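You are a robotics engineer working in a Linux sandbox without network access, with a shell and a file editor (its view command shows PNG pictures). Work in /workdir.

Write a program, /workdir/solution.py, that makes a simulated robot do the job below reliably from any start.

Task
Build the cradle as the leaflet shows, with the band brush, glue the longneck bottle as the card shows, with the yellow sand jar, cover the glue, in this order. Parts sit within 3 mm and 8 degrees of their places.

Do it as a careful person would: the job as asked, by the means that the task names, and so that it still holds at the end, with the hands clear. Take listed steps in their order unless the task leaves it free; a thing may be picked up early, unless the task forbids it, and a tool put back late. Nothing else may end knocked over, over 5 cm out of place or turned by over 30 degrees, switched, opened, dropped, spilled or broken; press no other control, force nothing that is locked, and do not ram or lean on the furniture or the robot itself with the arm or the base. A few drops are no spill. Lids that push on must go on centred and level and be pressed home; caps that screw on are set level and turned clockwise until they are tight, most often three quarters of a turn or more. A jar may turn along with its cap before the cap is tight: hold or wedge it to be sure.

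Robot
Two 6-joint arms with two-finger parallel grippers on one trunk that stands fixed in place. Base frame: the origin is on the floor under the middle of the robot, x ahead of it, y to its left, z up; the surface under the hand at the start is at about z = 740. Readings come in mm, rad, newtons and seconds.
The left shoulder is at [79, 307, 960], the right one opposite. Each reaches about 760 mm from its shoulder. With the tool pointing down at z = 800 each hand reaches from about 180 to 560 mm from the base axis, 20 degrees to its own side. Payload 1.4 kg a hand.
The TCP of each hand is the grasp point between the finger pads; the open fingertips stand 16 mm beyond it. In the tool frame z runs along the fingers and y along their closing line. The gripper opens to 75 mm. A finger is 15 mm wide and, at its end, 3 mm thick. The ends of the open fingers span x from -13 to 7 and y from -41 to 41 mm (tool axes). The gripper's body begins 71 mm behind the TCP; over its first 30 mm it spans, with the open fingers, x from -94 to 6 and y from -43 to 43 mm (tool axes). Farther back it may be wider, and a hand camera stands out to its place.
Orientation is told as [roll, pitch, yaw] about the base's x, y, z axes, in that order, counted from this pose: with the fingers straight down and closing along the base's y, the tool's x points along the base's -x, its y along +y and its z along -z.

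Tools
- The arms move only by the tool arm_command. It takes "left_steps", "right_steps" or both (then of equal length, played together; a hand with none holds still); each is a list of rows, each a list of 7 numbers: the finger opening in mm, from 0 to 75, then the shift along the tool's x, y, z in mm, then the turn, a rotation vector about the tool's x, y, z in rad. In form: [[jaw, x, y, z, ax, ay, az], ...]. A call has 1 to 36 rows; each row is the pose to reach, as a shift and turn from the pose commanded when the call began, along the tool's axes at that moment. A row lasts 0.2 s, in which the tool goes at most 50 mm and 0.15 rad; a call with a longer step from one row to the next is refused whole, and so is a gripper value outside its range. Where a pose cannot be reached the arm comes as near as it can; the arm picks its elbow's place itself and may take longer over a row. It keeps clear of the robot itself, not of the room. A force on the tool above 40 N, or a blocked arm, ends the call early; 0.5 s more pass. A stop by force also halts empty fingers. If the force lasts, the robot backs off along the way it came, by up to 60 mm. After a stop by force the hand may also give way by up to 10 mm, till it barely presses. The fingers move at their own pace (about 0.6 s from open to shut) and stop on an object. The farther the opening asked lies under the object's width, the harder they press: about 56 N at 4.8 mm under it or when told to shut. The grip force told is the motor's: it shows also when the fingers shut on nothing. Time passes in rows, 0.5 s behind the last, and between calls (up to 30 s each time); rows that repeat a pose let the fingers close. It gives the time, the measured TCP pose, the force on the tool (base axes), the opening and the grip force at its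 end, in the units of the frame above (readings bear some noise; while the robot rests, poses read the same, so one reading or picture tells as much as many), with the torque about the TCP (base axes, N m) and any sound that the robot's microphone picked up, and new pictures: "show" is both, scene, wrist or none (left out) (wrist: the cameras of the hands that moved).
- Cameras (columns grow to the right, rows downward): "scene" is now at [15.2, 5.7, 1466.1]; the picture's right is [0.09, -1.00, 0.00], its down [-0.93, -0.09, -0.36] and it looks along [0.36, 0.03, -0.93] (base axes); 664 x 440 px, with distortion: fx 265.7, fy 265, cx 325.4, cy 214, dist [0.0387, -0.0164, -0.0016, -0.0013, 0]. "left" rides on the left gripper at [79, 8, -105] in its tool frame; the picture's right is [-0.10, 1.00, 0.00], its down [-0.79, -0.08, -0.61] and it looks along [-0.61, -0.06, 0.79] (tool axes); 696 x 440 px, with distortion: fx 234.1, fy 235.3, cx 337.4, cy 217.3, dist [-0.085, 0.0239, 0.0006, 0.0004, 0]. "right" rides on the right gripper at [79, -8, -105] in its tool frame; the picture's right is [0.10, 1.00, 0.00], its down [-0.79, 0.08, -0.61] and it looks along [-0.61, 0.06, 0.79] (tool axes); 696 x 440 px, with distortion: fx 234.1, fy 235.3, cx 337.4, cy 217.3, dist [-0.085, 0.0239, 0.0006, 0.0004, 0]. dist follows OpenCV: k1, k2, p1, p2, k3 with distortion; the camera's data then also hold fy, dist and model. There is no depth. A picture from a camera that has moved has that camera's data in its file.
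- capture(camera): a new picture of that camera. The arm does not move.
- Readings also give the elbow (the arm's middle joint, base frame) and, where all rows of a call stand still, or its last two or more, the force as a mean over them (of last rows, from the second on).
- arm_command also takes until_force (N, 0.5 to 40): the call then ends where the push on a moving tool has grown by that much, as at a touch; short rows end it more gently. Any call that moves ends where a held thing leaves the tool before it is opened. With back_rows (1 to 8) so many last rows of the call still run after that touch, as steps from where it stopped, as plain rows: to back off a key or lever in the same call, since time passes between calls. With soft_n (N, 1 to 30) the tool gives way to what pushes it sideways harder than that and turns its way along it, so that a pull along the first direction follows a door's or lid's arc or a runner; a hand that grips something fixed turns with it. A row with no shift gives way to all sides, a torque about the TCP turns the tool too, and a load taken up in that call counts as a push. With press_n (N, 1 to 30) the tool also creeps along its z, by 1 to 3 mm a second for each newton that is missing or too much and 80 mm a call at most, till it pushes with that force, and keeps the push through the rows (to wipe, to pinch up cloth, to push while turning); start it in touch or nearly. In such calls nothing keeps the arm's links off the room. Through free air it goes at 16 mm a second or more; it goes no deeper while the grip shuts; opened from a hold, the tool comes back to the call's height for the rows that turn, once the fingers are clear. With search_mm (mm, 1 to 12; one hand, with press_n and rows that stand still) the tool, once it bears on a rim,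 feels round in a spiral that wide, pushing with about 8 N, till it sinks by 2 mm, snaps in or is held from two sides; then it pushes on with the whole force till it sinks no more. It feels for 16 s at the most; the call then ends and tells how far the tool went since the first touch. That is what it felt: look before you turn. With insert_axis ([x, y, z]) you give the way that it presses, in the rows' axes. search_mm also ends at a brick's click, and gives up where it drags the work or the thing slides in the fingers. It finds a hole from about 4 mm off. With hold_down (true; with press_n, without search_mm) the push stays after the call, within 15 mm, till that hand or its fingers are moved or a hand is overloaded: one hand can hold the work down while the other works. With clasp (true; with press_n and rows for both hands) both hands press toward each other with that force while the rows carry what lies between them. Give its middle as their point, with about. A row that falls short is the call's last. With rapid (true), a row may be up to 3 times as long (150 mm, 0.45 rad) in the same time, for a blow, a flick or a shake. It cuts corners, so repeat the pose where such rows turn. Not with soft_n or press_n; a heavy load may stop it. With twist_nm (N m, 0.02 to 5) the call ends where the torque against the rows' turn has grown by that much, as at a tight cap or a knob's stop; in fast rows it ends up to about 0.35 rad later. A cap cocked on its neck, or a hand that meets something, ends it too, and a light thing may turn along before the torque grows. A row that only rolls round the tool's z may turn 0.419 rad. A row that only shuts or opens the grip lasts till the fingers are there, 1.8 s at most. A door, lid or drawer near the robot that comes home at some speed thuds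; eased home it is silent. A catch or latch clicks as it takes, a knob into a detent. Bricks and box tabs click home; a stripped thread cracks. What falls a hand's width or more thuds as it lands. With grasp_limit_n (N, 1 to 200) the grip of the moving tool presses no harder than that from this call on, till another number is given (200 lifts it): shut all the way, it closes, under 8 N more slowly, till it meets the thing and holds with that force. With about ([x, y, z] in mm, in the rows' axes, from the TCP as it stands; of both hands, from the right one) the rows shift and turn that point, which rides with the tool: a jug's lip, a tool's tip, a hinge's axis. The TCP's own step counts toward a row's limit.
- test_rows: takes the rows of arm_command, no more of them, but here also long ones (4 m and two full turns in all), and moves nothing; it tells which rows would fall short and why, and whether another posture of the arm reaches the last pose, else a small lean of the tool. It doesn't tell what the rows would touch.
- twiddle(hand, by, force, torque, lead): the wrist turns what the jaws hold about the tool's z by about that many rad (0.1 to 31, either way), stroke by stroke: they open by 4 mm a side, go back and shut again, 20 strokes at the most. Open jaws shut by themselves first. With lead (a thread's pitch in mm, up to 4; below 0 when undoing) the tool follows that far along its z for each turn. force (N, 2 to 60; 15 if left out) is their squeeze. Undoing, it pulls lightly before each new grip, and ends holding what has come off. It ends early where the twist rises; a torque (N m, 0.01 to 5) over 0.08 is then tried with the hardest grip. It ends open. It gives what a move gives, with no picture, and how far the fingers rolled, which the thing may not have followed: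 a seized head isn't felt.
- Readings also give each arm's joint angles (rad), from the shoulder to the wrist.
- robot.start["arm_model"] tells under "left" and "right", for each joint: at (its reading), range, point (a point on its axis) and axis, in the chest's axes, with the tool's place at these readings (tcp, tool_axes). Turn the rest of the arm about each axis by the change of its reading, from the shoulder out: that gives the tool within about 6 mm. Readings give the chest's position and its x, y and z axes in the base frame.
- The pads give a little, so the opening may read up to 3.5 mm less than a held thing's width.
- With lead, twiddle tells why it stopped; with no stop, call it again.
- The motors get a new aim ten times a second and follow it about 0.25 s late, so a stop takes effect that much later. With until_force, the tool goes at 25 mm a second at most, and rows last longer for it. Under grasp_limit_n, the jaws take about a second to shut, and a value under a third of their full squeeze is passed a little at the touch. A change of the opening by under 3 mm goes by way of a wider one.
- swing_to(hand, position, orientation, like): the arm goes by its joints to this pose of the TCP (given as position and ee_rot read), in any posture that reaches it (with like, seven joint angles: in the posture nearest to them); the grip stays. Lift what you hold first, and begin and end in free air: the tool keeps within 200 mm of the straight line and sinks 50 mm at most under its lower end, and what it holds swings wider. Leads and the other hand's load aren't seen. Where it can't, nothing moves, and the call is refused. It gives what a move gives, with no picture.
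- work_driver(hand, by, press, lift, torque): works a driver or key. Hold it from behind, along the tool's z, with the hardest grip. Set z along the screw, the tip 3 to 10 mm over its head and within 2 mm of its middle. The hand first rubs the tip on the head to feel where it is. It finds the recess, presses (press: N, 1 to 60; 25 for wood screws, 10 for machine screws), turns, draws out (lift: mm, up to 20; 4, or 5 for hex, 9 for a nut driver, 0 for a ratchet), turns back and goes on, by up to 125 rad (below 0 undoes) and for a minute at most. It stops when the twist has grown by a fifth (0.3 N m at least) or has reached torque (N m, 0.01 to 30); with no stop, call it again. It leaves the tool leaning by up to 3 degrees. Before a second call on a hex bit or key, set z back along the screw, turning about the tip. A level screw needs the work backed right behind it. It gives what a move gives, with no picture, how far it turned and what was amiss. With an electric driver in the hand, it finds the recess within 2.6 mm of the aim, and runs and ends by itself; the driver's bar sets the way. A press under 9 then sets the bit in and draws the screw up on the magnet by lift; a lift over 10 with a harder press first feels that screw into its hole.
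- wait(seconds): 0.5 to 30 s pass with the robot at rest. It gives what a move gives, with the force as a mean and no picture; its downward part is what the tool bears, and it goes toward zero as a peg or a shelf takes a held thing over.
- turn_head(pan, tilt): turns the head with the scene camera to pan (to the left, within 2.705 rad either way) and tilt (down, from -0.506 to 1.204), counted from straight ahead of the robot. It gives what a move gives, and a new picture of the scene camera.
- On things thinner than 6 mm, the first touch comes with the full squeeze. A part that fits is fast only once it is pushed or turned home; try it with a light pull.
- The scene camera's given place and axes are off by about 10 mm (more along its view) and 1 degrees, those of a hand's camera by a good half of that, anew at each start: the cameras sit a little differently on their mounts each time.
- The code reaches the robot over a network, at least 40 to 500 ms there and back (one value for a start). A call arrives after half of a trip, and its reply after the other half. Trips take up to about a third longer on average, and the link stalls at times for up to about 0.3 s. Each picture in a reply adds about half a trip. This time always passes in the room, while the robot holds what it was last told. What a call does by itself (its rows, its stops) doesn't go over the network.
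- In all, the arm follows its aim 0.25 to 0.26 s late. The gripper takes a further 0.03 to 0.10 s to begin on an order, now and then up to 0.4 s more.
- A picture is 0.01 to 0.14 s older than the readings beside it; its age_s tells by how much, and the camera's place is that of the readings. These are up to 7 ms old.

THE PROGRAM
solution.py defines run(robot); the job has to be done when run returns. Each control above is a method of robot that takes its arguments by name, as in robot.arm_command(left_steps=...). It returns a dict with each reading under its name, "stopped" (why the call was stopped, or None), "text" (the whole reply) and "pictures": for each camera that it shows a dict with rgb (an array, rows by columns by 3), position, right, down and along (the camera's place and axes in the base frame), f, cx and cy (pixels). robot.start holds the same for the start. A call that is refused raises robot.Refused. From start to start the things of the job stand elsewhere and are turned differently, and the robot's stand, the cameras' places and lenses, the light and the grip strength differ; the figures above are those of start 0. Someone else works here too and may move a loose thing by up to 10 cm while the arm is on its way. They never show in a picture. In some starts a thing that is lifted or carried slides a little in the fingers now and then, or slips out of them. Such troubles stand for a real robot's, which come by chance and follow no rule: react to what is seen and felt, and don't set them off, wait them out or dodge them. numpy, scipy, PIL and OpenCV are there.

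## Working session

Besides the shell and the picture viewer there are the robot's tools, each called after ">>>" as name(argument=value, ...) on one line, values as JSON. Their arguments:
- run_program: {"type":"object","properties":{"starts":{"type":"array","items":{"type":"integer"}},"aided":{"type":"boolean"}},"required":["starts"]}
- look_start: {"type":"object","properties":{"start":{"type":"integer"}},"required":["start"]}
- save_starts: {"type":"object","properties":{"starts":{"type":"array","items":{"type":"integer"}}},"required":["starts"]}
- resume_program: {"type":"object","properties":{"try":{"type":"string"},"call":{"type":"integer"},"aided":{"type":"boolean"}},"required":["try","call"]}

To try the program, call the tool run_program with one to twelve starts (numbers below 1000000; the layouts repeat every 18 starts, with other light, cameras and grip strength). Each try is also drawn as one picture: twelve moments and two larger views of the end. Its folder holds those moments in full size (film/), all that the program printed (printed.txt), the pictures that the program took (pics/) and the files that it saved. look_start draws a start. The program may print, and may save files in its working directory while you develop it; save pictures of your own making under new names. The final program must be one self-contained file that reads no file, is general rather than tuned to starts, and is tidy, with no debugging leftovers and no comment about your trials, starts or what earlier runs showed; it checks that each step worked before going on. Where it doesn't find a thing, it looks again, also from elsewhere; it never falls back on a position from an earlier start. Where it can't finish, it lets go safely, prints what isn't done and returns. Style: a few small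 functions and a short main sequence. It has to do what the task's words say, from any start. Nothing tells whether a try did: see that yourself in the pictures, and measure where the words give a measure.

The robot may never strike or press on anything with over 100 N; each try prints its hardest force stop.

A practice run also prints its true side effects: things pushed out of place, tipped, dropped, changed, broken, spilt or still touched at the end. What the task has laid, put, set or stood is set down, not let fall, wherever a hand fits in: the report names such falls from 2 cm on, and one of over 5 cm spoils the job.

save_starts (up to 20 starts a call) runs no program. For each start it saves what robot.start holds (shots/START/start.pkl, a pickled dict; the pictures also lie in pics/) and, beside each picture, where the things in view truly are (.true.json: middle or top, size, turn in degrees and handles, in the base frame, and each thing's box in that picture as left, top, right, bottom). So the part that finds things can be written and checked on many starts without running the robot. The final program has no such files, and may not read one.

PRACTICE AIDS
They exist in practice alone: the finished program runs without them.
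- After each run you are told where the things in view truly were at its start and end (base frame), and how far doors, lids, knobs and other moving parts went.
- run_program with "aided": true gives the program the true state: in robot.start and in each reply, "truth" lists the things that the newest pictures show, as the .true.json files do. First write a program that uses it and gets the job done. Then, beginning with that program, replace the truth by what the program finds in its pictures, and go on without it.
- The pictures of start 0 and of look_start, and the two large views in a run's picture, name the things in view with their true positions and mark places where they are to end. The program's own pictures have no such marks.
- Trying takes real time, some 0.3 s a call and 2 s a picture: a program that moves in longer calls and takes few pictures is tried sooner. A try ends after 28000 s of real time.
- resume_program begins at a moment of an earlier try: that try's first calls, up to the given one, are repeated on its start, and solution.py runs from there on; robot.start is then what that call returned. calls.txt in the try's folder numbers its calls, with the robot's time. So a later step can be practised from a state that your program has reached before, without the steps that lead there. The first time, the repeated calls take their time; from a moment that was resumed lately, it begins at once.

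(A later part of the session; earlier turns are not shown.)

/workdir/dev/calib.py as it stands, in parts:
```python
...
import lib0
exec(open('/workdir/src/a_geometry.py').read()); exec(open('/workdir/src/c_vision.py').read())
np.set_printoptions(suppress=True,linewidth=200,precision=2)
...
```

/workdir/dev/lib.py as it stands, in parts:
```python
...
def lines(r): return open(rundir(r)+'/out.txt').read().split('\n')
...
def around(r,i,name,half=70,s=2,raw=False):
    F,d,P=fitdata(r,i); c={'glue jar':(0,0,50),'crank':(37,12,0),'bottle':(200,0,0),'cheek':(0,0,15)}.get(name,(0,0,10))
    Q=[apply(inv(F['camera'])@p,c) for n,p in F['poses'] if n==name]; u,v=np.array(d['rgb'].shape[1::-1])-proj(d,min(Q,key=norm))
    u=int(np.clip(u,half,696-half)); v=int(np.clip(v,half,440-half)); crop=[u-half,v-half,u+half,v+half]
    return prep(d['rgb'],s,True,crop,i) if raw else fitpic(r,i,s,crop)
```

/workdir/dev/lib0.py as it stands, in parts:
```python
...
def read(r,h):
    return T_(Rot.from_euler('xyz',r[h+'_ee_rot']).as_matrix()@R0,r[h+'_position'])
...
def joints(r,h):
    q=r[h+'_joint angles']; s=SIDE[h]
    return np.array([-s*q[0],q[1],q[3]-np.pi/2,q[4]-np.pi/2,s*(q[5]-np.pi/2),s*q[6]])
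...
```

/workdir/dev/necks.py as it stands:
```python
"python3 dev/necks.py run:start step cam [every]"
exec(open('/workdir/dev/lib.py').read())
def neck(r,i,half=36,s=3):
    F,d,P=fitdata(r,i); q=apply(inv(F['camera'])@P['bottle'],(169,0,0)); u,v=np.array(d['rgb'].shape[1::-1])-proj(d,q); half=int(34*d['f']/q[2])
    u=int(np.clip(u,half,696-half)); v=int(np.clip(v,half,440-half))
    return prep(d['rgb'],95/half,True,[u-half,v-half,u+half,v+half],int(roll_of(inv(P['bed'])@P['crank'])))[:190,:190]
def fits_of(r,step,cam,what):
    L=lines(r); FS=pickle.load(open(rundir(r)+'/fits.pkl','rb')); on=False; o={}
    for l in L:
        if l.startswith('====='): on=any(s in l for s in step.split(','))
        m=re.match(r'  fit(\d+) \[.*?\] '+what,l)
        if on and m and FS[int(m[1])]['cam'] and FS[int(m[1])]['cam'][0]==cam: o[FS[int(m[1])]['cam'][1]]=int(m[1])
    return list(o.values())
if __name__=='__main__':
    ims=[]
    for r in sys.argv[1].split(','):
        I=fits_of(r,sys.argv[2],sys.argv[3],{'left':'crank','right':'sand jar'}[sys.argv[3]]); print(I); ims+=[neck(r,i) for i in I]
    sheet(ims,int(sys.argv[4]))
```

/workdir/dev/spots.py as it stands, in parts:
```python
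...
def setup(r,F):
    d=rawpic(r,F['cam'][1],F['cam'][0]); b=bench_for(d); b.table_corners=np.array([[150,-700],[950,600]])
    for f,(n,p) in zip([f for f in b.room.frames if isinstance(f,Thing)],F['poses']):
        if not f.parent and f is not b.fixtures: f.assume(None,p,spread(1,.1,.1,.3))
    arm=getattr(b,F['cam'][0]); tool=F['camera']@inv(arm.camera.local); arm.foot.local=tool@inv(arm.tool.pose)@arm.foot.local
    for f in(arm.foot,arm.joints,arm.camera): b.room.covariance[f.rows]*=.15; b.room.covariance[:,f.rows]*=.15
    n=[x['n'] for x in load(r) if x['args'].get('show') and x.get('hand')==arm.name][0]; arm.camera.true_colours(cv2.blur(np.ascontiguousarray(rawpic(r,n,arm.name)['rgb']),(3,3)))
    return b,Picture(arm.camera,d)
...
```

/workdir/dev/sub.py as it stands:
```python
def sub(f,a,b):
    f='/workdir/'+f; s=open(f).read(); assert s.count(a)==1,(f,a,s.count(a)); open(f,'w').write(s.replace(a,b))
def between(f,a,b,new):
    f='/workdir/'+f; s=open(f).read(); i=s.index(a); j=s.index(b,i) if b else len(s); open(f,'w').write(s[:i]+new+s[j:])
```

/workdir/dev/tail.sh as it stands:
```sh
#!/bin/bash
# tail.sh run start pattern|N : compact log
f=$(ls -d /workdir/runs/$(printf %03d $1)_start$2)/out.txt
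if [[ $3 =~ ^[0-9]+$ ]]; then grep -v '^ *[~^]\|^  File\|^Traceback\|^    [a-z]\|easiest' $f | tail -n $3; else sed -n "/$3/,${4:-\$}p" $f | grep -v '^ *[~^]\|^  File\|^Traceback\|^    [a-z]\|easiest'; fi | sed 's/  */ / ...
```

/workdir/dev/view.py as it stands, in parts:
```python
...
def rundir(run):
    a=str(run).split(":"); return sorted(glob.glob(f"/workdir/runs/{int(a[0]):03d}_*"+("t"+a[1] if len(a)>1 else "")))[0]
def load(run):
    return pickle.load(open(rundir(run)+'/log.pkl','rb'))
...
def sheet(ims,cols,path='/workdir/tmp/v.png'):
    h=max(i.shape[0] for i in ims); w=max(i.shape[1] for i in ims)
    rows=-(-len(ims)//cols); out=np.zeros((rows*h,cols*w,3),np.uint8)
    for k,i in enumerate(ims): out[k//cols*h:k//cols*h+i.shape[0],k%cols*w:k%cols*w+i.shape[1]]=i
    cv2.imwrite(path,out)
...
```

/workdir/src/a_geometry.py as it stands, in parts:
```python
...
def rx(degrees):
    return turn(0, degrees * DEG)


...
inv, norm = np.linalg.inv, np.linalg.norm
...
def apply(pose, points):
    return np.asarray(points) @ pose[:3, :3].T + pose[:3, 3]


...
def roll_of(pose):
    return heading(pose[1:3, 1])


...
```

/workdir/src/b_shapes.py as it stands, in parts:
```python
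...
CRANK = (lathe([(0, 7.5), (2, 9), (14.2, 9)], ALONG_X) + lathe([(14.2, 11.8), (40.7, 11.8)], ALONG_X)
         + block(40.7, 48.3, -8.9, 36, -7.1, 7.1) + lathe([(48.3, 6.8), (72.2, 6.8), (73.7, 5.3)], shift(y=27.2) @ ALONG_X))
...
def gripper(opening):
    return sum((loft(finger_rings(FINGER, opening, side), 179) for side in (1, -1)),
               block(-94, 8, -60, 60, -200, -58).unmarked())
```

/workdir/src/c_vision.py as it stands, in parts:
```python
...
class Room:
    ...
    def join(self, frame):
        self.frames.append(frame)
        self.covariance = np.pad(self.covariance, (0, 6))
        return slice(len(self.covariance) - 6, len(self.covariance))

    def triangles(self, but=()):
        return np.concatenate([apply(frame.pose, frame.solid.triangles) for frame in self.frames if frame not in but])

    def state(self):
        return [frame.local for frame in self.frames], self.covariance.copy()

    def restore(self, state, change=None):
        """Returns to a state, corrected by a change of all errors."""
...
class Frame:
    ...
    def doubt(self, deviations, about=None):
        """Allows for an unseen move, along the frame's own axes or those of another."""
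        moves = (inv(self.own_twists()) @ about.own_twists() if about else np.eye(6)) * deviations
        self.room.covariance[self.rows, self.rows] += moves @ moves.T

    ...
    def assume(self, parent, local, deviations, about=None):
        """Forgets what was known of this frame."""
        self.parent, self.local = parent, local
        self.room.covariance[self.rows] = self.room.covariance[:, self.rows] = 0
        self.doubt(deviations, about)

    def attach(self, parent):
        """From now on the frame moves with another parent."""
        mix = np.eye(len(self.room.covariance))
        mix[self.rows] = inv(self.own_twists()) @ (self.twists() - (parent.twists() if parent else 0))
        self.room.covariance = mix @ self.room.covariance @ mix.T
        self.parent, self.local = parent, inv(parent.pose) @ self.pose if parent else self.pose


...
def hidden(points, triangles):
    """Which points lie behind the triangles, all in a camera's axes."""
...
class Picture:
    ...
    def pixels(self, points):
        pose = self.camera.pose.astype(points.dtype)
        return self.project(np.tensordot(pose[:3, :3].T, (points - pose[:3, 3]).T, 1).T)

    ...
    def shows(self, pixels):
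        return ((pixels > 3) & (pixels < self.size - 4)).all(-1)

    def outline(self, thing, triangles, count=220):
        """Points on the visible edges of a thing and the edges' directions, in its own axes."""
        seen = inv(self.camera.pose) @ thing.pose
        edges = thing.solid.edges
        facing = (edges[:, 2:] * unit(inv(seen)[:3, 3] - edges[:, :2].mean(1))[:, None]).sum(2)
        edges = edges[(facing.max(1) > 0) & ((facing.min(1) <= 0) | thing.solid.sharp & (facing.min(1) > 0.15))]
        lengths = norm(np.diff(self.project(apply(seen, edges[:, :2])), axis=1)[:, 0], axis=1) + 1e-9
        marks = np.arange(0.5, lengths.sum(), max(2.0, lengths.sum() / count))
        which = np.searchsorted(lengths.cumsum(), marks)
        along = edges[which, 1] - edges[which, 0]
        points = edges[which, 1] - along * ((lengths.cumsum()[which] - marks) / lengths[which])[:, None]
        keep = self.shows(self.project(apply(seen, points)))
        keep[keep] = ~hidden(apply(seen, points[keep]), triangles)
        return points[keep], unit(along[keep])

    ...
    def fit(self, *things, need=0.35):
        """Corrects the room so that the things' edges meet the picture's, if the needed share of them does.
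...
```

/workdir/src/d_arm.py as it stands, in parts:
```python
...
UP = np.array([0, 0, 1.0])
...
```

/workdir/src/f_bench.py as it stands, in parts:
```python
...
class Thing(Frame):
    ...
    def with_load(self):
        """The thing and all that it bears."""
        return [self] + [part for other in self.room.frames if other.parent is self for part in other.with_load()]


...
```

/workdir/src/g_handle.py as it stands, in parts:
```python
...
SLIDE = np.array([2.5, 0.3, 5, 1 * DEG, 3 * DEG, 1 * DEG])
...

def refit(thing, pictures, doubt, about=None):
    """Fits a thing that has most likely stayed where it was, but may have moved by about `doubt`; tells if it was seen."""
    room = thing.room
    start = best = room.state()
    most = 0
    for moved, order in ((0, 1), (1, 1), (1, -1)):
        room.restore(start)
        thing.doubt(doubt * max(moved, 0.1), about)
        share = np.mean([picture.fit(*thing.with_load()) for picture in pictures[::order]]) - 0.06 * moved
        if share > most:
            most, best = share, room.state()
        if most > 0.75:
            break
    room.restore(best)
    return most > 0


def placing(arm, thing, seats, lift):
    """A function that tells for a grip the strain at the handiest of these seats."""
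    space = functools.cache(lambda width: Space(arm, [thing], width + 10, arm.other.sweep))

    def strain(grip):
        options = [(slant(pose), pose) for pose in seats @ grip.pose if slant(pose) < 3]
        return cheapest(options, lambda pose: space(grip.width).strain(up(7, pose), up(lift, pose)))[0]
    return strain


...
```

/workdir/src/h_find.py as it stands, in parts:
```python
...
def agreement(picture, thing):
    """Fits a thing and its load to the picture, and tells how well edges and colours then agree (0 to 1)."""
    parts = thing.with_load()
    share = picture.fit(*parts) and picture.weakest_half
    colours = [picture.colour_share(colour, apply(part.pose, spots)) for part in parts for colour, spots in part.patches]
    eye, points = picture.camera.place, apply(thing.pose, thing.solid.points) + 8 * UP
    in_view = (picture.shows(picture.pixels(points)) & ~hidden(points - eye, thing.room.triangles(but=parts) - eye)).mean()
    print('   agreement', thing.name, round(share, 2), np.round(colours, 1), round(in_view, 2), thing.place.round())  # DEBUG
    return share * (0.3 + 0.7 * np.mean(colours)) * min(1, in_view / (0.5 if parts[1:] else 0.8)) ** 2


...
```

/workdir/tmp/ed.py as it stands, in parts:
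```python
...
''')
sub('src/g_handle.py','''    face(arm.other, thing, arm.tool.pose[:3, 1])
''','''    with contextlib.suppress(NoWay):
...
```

```bash
cd /workdir && dev/tail.sh 31 148 '= set_part cheek .45' '/= set_part cheek/' | grep -v 'leaflet\|card\|bed+\|agreement' | grep -B16 -A3 Trouble | cut -c1-110;  dev/tail.sh 31 148 '= set_part cheek .45' '/= set_part cheek/' | grep 'spot\|sits'; echo; dev/tail.sh 31 154 '= set_part roller .165' '/= set_part/' | grep -B14 -A1 Trouble | cut -c1-110; dev/tail.sh 31 154 '= set_part roller .165' '/= set_part/' | grep 'spot\|sits'; echo; for s in 146 154 155; do dev/tail.sh 31 $s '= set_bed' '/= set_part/' | grep -v try | grep -B3 'Trouble' | cut -c1-100;  dev/tail.sh 31 $s '= set_bed' '/= set_part/' | grep 'spot\|site'; done; echo; dev/tail.sh 31 147 '= glue' | grep -B4 Trouble | cut -c1-150 | head -12
```

```text
 fit67 [63] cheek 1 0.70 [0.1 0.5 0.3 0.7 -0.1 -0.1] T [16.3 3.8 0.1]
 trim [-0.59 -1.41 -0.18 -0.43 -0.28 -0.08]
 press 7 [-0.71 2.4 7.96] [-0.64 2.32 10.29 3.87 0.1 -0.11]
 press 7 [-0.29 3.05 7.42] [-0.25 2.97 9.86 4.06 -0.01 -0.07]
 press 5.5 [-0.5 -0.55 11.33] [-0.5 -0.55 11.33 4.79 -0.2 0.09]
 press 5.5 [0.33 -3.05 9.8 ] [0.33 -3.05 9.8 3.94 0.16 -0.36]
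 press 5.5 [1.89 -3.2 8.31] [1.89 -3.2 8.31 4 -0.34 -0.4 ]
 press 2 [2.18 -3.23 5.5 ] [2.18 -3.23 5.5 -0.31 0.01 -0.27]
 press 2 [2.81 -2.11 4.76] [2.81 -2.11 4.76 -0.29 -0.5 -0.13]
 press 2 [3.06 -3.52 3.6 ] [3.06 -3.52 3.6 -0.64 -0.59 -0.32]
 fit74 [79] cheek 1 0.41 [-0.2 -0.1 1.3 -0.4 -0.7 -0.1] T [16.1 4 4.7]
 fit75 [79] cheek 1 0.47 [0.5 0.3 0.7 0 0.4 0 ] T [16.2 4.7 4.1]
 fit76 [79] cheek 1 0.73 [-0.3 -3.5 6.1 -7.1 0.4 -1.3] T [17 3.7 0.2]
 fit77 [79] cheek 1 0.69 [0.1 -0.2 0 -0.3 0 1.1] T [17.1 3.7 0.2]
 fit78 [79] cheek 1 0.80 [0.4 -1.8 4.6 -6.9 -0.4 0 ] T [15.9 5 1.6]
 fit79 [79] cheek 1 0.70 [-0.2 -2 1.3 -0.5 0 -0.2] T [17.2 3.9 0.2]
Trouble: the cheek is not where it should be
 at ['set_part:1620'] call 79
 fit80 [87] cheek 1 0.84 [-0.1 1.4 -1.5 0.3 1.4 -0.1] T [16.7 4.8 1.8]
 fit81 [87] cheek 1 0.85 [0.7 1.2 8.2 5.7 -1.1 -0.3] T [16.3 5.2 2 ]
 spot cheek 0.81 [295 -157 759.] [15.3 6.5 -6.8]
 sits [-0.39 0.16 0.39 -0.29 0.26 0.01]

 fit160 [183] bed+cheek 4 0.73 [0.3 1.1 -0.2 0 0 0.1] T [5.9 -1.4 0 ]
 fit161 [183] bed+cheek 4 0.76 [-0.5 -0.6 0.6 -0.1 0 0 ] T [5.8 -1 0 ]
 fit162 [183] roller 1 0.89 [0 0 0 -0.1 -0.1 0 ] T [5.2 -0.9 -0.2]
 fit163 [183] roller 1 0.74 [0 0 -0.1 0 0 0 ] T [5.2 -0.9 -0.1]
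 trim [-0.05 -0.15 -0.68 0.01 0.04 -0.05]
 down [0.27 -0.78 1.01 -0.23 -0.01 -0.05]
 fit164 [193] bed+cheek 5 0.71 [0 -0.5 -0.5 0 0 0 ] T [5.3 -0.7 0 ]
 fit165 [193] bed+cheek 5 0.80 [-0.1 1.1 0.2 0.1 0 0.1] T [5.5 -0.8 0 ]
 fit166 [193] roller 1 0.21 FAIL [0 0 0 0 0 0.] T [5.8 -0.6 0.3]
 fit167 [193] roller 1 0.88 [-0.1 0.1 -0.1 0 -0.1 0 ] T [5.9 -0.6 0.3]
 fit168 [193] roller 1 0.51 [1 1.6 2.5 0.2 -0.6 -0.4] T [6.6 -2.3 -2.2]
 fit169 [193] roller 1 0.75 [-1 -1.7 1.2 -2.1 0.4 0.4] T [5.8 -0.5 -3.4]
 fit170 [193] roller 1 0.88 [-0.4 0.1 -0.4 -0.5 -0.3 0 ] T [6.1 -0.3 0.7]
 fit171 [193] roller 1 0.36 [0.7 -0.1 2.6 2.4 -2.1 -0.1] T [5.7 -0.9 -1.8]
Trouble: the roller is not where it should be
 at ['set_part:1620'] call 193
 spot roller 0.78 [350 4 774.] [5.4 -1.6 2.1]
 sits [0.43 0.19 0.46 0.02 -0.06 -0.1 ]

 fit53 [36] bed 1 0.90 [0.5 1.3 3.4 0.5 -0.2 0.1] T [7.9 -0.4 0 ]
 fit54 [36] bed 1 0.90 [0 0 0 0 0 0.] T [7.9 -0.4 0 ]
 fit55 [38] bed 1 0.10 FAIL [0 0 0 0 0 0.] T [60.9 21.6 0 ]
Trouble: the bed is not where it should be
 site [340 -20.] 46 24.6260058734589 []
 spot bed 0.43 [438 78 756.] [10.1 -1.1 0 ]
 site [360 50.] 58.00000000000001 28.126054399514572 []
 fit47 [51] bed 1 0.97 [-0.3 0.4 0.4 0.1 0.1 0 ] T [3.9 0 0 ]
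 fit48 [51] bed 1 0.96 [0 0 0 0 0 0.] T [3.9 0 0 ]
 fit49 [53] bed 1 0.09 FAIL [0 0 0 0 0 0.] T [-12.1 -89 0 ]
Trouble: the bed is not where it should be
 site [410 50.] 58.00000000000001 24.891536587336674 ['sand jar']
 spot sand jar 0.7 [352 -145 740.] [6.5 0.2 0 ]
 spot bed 0.92 [459 28 756.] [4.8 -0.2 0 ]
 site [410 50.] 58.00000000000001 24.891536587336674 []
 site [430 20.] 58.00000000000001 21.59029601088443 []
 fit40 [31] bed 1 0.81 [-1.1 0.4 1 0 0.1 0.1] T [-1.2 2.5 0 ]
 fit41 [31] bed 1 0.81 [0 0 0 0 0 0.] T [-1.2 2.5 0 ]
Trouble: found no way to grip the bed
--
 site [430 20.] 58.00000000000001 21.59029601088443 []
 fit45 [39] bed 1 0.82 [-1.2 0.5 1 0.1 0.1 0.1] T [-1.1 2.2 0 ]
 fit46 [39] bed 1 0.82 [0 0 0 0 0 0.] T [-1.1 2.2 0 ]
Trouble: found no way to grip the bed
 site [430 20.] 58.00000000000001 21.59029601088443 []
 site [430 20.] 58.00000000000001 21.59029601088443 []
 site [430 20.] 58.00000000000001 21.59029601088443 []

 fit554 [678] crank+bottle 2 0.57 [-0.2 0 0 -4.8 0 0 ] T [6.1 -4.8 -16 ]
 fit555 [678] crank+bottle 2 0.56 [-0.3 -0.2 0.3 -5.2 -0.2 -0.1] T [6.1 -4.7 -15.7]
 fit556 [678] crank+bottle 2 0.56 [-0.3 -0.2 0.3 -5.2 -0.2 -0.1] T [6.1 -4.7 -15.7]
 crank [-5 0.14 0.31 124.85 -0.02 -0.04] [array([-20.1, -1.1, 0 ]), array([117.1, -11.5, -6 ])]
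Trouble: missed the crank's knob
--
 fit576 [705] crank+bottle 2 0.56 [-0.1 -0.1 0.1 -1.6 0 0 ] T [5.7 -3.9 -18.4]
 fit577 [705] crank+bottle 2 0.60 [-0.1 -0.4 0.2 -14.5 0.1 -0.1] T [7.9 -5.1 -19.2]
 fit578 [705] crank+bottle 2 0.61 [-0.2 -0.3 0.3 -15.1 -0.1 -0.1] T [7.9 -5.1 -19.1]
 crank [-5.06 0.09 0.31 121.93 0.01 -0.1 ] [array([-20.1, -1.1, 0 ]), array([117.4, -10.2, -8 ])]
Trouble: missed the crank's knob
--
```

```bash
cd /workdir && cat > tmp/un.py <<'E'
exec(open('/workdir/dev/necks.py').read().split("if __name")[0])
I=fits_of('31:147','glue','left','crank'); print(I)
sheet([around('31:147',I[0],'crank',100,1.7),around('31:147',I[1],'crank',100,1.7),around('31:154',166,'roller',100,1.7),around('31:148',78,'cheek',100,1.7)],4)
E
python3 tmp/un.py; dev/tail.sh 31 147 '= set_crank' '/= glue/' | awk '/Trouble/{n++} n>=3' | grep 'crank\|^ in\|trim' | awk '/^ fit/{k=$2; c[k]++; if(c[k]>1) next} !/agreem/' | cut -c1-100
```

```text
[552, 556, 574, 578, 594, 598]
Trouble: the crank did not click
 at ['set_crank:1670'] call 588
 fit477 [596] crank 1 0.72 [0.1 -0.1 0 0 0.1 0.1] T [3.2 -1.2 0 ]
 fit481 [600] crank 1 0.71 [0.5 -0.1 0.1 -0.1 0 0 ] T [2.4 -1.3 -0.9]
 fit484 [611] crank 1 0.42 [0.2 -1.9 -1.3 11.6 -23.5 9.1] T [0.2 -12.1 -13.9]
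 spot crank 0.71 [440 213 753.] [1.2 -6.6 -8.6]
 fit493 [615] crank 1 0.54 [1.6 1.7 1.4 2.3 0.3 -0.6] T [0.8 -4.4 -8.1]
 fit497 [617] crank 1 0.59 [-0.3 -0.7 -0.5 0.3 0.3 0.1] T [0.4 -4.6 -7.9]
 fit498 [619] crank 1 0.64 [-0.8 0.3 0 0.3 0.3 0.2] T [0.8 -4.7 -8.2]
 fit501 [628] crank 1 0.59 [-0.3 -0.3 0 0.2 0.4 0.9] T [4.9 -4.6 -8.4]
 fit509 [631] crank 1 0.52 [0 0 0 0 0 -0.] T [4.2 -4.5 -9 ]
 fit525 [643] crank 1 0.55 [0 0 0 0 0 -0.] T [5.4 -4.6 -9.5]
 trim [17.29 -0.29 -0.29 0.28 0 -0.2 ]
 in [5.13 -0.1 -1.01 0.18 0.08 -0.04] [('longneck ', [329, 33, 809], 163), ('crank cor', [410, 153, 
 push 2 [-3.25 -0.14 -1.09 0.14 -0.64 -0.33] [('end stop', [269, -71, 789], -120), ('longneck ', [32
```

View /workdir/tmp/v.png

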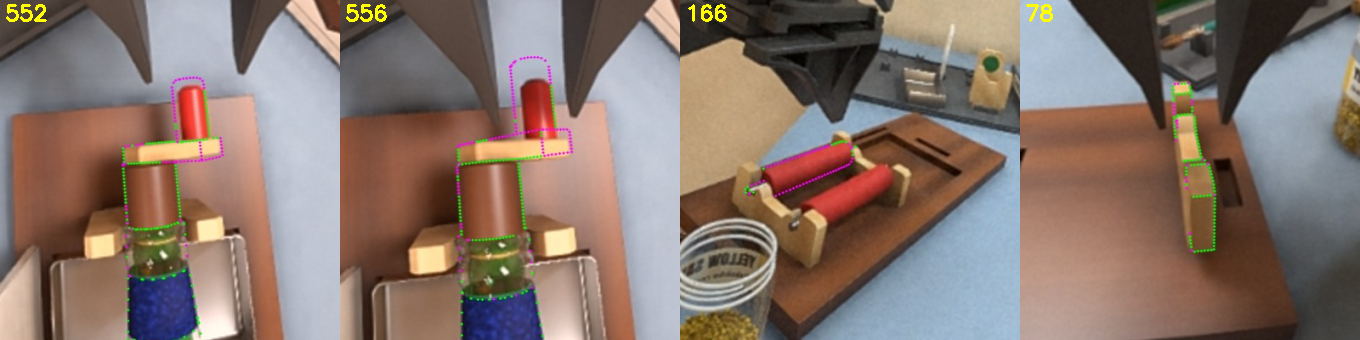

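```bash
cd /workdir && cat > dev/bumps.py <<'E'
"things that moved although not in a hand"
exec(open('/workdir/dev/lib.py').read())
for d in sorted(glob.glob(f'/workdir/runs/{int(sys.argv[1]):03d}_*')):
    r=f"{sys.argv[1]}:{d.split('start')[1]}"; last={}; o=[]
    for x in load(r):
        for t in x.get('truth') or []:
            if t['name'] in('glue jar','cradle parts tray','bottle and brush tray','bottle cradle leaflet','next band card','cradle bed','yellow sand jar'):
                c=np.array(t['centre']); p,n=last.get(t['name'],(c,0)); last[t['name']]=c,x['n']
                if norm(c-p)>2.5 and not (t['name'] in('cradle bed','yellow sand jar') and (min(norm(c-x[h+'_position']) for h in('left','right'))<45 or n<x['n']-1)): o.append(f"{t['name'][-10:]} {n}-{x['n']} {(c-p).astype(int)} {x.get('hand')} {'/'.join(x.get('caller',[])[-4:-1])}")
    print(r,*o[:6],sep=' | ')
E
python3 dev/bumps.py 31 | cut -c1-420; grep -h 'crank+bottle' runs/031_start1{44,48,53,55}/out.txt | awk '{print substr($6,1,3)}' | sort | uniq -c | tr '\n' ' '
```

```text
31:144
31:145
31:146 | cradle bed 36-37 [46 19  0] right fetch/grasp/travel | cradle bed 37-38 [7 3 0] right grasp/look/look
31:147 | cradle bed 213-214 [ 1 -3  0] left set_part/sink/press
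31:148 | w sand jar 287-288 [-6 -7  0] right put_aside/put_down/travel
31:149
31:150
31:151
31:152
31:153 | glue jar 718-719 [ 1 -3  0] right release/let_go/slide | glue jar 719-720 [-7 -8  0] right finish/park/travel
31:154 | cradle bed 51-52 [ -6 -23   0] left fetch/grasp/travel | cradle bed 52-53 [-10 -66   0] left grasp/look/look
31:155
      1 0.5      14 0.6      92 0.7      42 0.8 
```

```bash
cd /workdir && python3 - <<'E'
import sys; sys.path.insert(0,'dev')
from sub import *
# vision
sub('src/c_vision.py','''    def outline(self, thing, triangles, count=220):''','''    def in_view(self, thing):
        """The share of a thing that is in the picture and not behind something else."""
        eye, points = self.camera.place, apply(thing.pose, thing.solid.points) + (0, 0, 8)
        return (self.shows(self.pixels(points)) & ~hidden(points - eye, self.room.triangles(but=thing.with_load()) - eye)).mean()

    def outline(self, thing, triangles, count=220):''')
sub('src/h_find.py','''    eye, points = picture.camera.place, apply(thing.pose, thing.solid.points) + 8 * UP
    in_view = (picture.shows(picture.pixels(points)) & ~hidden(points - eye, thing.room.triangles(but=parts) - eye)).mean()
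''','''    in_view = picture.in_view(thing)
''')
between('src/g_handle.py','def refit(','def placing(','''def refit(thing, pictures, doubt, about=None):
    """Fits a thing that has most likely stayed where it was, but may have moved by about `doubt`; tells if it was seen.

    From one side the crank looks alike at several rolls, so these are tried too.
    """
    room, most = thing.room, 0
    start = best = room.state()
    rolls = [(0.1, 1, 1, roll) for roll in range(40, 360, 40) if thing.solid is CRANK]
    for handicap, moved, order, roll in [(0, 0.1, 1, 0), (0.06, 1, 1, 0), (0.06, 1, -1, 0), *rolls]:
        room.restore(start)
        thing.local = thing.local @ rx(roll)
        thing.doubt(doubt * moved, about)
        thing.doubt((0, 0, 0, 0.3 * bool(roll), 0, 0))
        shares = [picture.fit(*thing.with_load()) for picture in pictures[::order]]
        share = (max(shares) + np.mean(shares)) / 2 - handicap
        if share > most:
            most, best = share, room.state()
            if roll: print('   ALIAS', roll, share)  # DEBUG
        if most > 0.75 - handicap:
            break
    room.restore(best)
    return most > 0


''')
E
cat > tmp/al.py <<'E'
exec(open('/workdir/dev/spots.py').read())
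import collections
for s in sys.argv[1:]:
    r=f'31:{s}'; FS=pickle.load(open(rundir(r)+'/fits.pkl','rb')); LOGS={x['n']:x for x in load(r)}; last={}
    for l in lines(r):
        m=re.match(r'  fit(\d+) \[.*?\] crank',l)
        if m and FS[int(m[1])]['cam'] and 'look_closely' not in LOGS[FS[int(m[1])]['cam'][1]]['caller']: last[FS[int(m[1])]['cam']]=int(m[1]),'+bottle' in l
    o=[]
    for k,(i,withb) in enumerate(last.values()):
        if withb and k%3 and s!='147': continue
        b,p=setup(r,FS[i]); c=b.crank; P=dict(FS[i]['poses'])
        for f,(n,q) in zip([f for f in b.room.frames if isinstance(f,Thing)],FS[i]['poses']):
            if f is not b.fixtures: f.assume(None,q,np.zeros(6))
        arm=getattr(b,FS[i]['cam'][0]); x=LOGS[FS[i]['cam'][1]]; arm.tool.solid=gripper(x[arm.name+'_gripper_width'])
        cam=arm.camera.pose; arm.tool.local=inv(arm.joints.pose)@x['tool']; arm.camera.local=inv(x['tool'])@cam; b.room.covariance*=.05
        if withb: b.bottle.attach(c)
        P0=c.pose; s_=io.StringIO(); T=[t['centre'][2] for t in x['truth'] if 'crank' in t['name']]
        sh=p.fit(*c.with_load(),need=.01); c.local=P0
        with contextlib.redirect_stdout(s_): refit(c,[p],np.array([3,1,1,.4,.01,.01]) if withb else SLIDE)
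        o.append(f"{int(sh*100)}"+(f"(#{i} roll {roll_of(inv(P0)@c.pose):.0f} {s_.getvalue().split()[-1][:4]} dz {apply(P0,(37,12,0))[2]-T[0]:.0f}>{apply(c.pose,(37,12,0))[2]-T[0]:.0f})" if s_.getvalue() else ''))
    print(s,*o)
E
export OMP_NUM_THREADS=1 OPENBLAS_NUM_THREADS=1; (python3 tmp/al.py 147 144 150 154 & python3 tmp/al.py 148 153 155 151 149; wait)
```

```text
147 86 87 91 75 73 73 69 43 71 41 67 75 70 0(#353 roll 30 0.36 dz 1>-1) 70 0 66 70 43 69 38 69 66 41(#409 roll 167 0.48 dz -0>-24) 56 68 66 64 68 39 69 39 69 0 71 0 68 0 68 70 52(#496 roll 47 0.78 dz 7>-1) 59(#497 roll 46 0.73 dz 8>-1) 63(#498 roll 46 0.70 dz 8>-0) 55(#506 roll 46 0.57 dz 8>-0) 37(#505 roll 46 0.51 dz 7>-0) 53(#514 roll 116 0.6 dz 9>-10) 34(#513 roll 47 0.51 dz 9>1) 57(#530 roll 47 0.58 dz 10>0) 0(#529 roll -23 0.33 dz 10>12) 65(#552 roll 74 0.70 dz 14>-1) 56(#556 roll 81 0.70 dz 16>0) 60(#574 roll 104 0.71 dz 19>-1) 60(#578 roll 112 0.71 dz 19>-0) 67 55(#598 roll 127 0.76 dz 21>-0)
144 82 85 69 58(#350 roll -52 0.61 dz -1>-9) 65 71 64 41 60 49 71 66 70 74 67 80 75 76 82 77
150 91 89 79 64 68 69 63 81 77 77 69 79 78 77 70 77 88
154 78 75 61 73 67 68 72 66 74 0
148 85 82 76 68 67 72 66 61 70 56 69 0 77 81 80 77 78 81 80
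153 87 79 75 78 76 71 70 51 73 55 70 0 71 0 71 0 82 84 84 80 84 88 77 81
155 83 77 68 80 63 81 62 80 63 76 90 90 78 65 50 66 54 65 0 76 75 81 75 74 76 78 81
151 80 76 73 74 75 71 64 73 70 10 68 71 76 17 60 61 87 86 70 78
149 88 82 83 64 63 54 51 43 54 49 57 0 41 37 26(#411 roll -31 0.26 dz 61>63)
```

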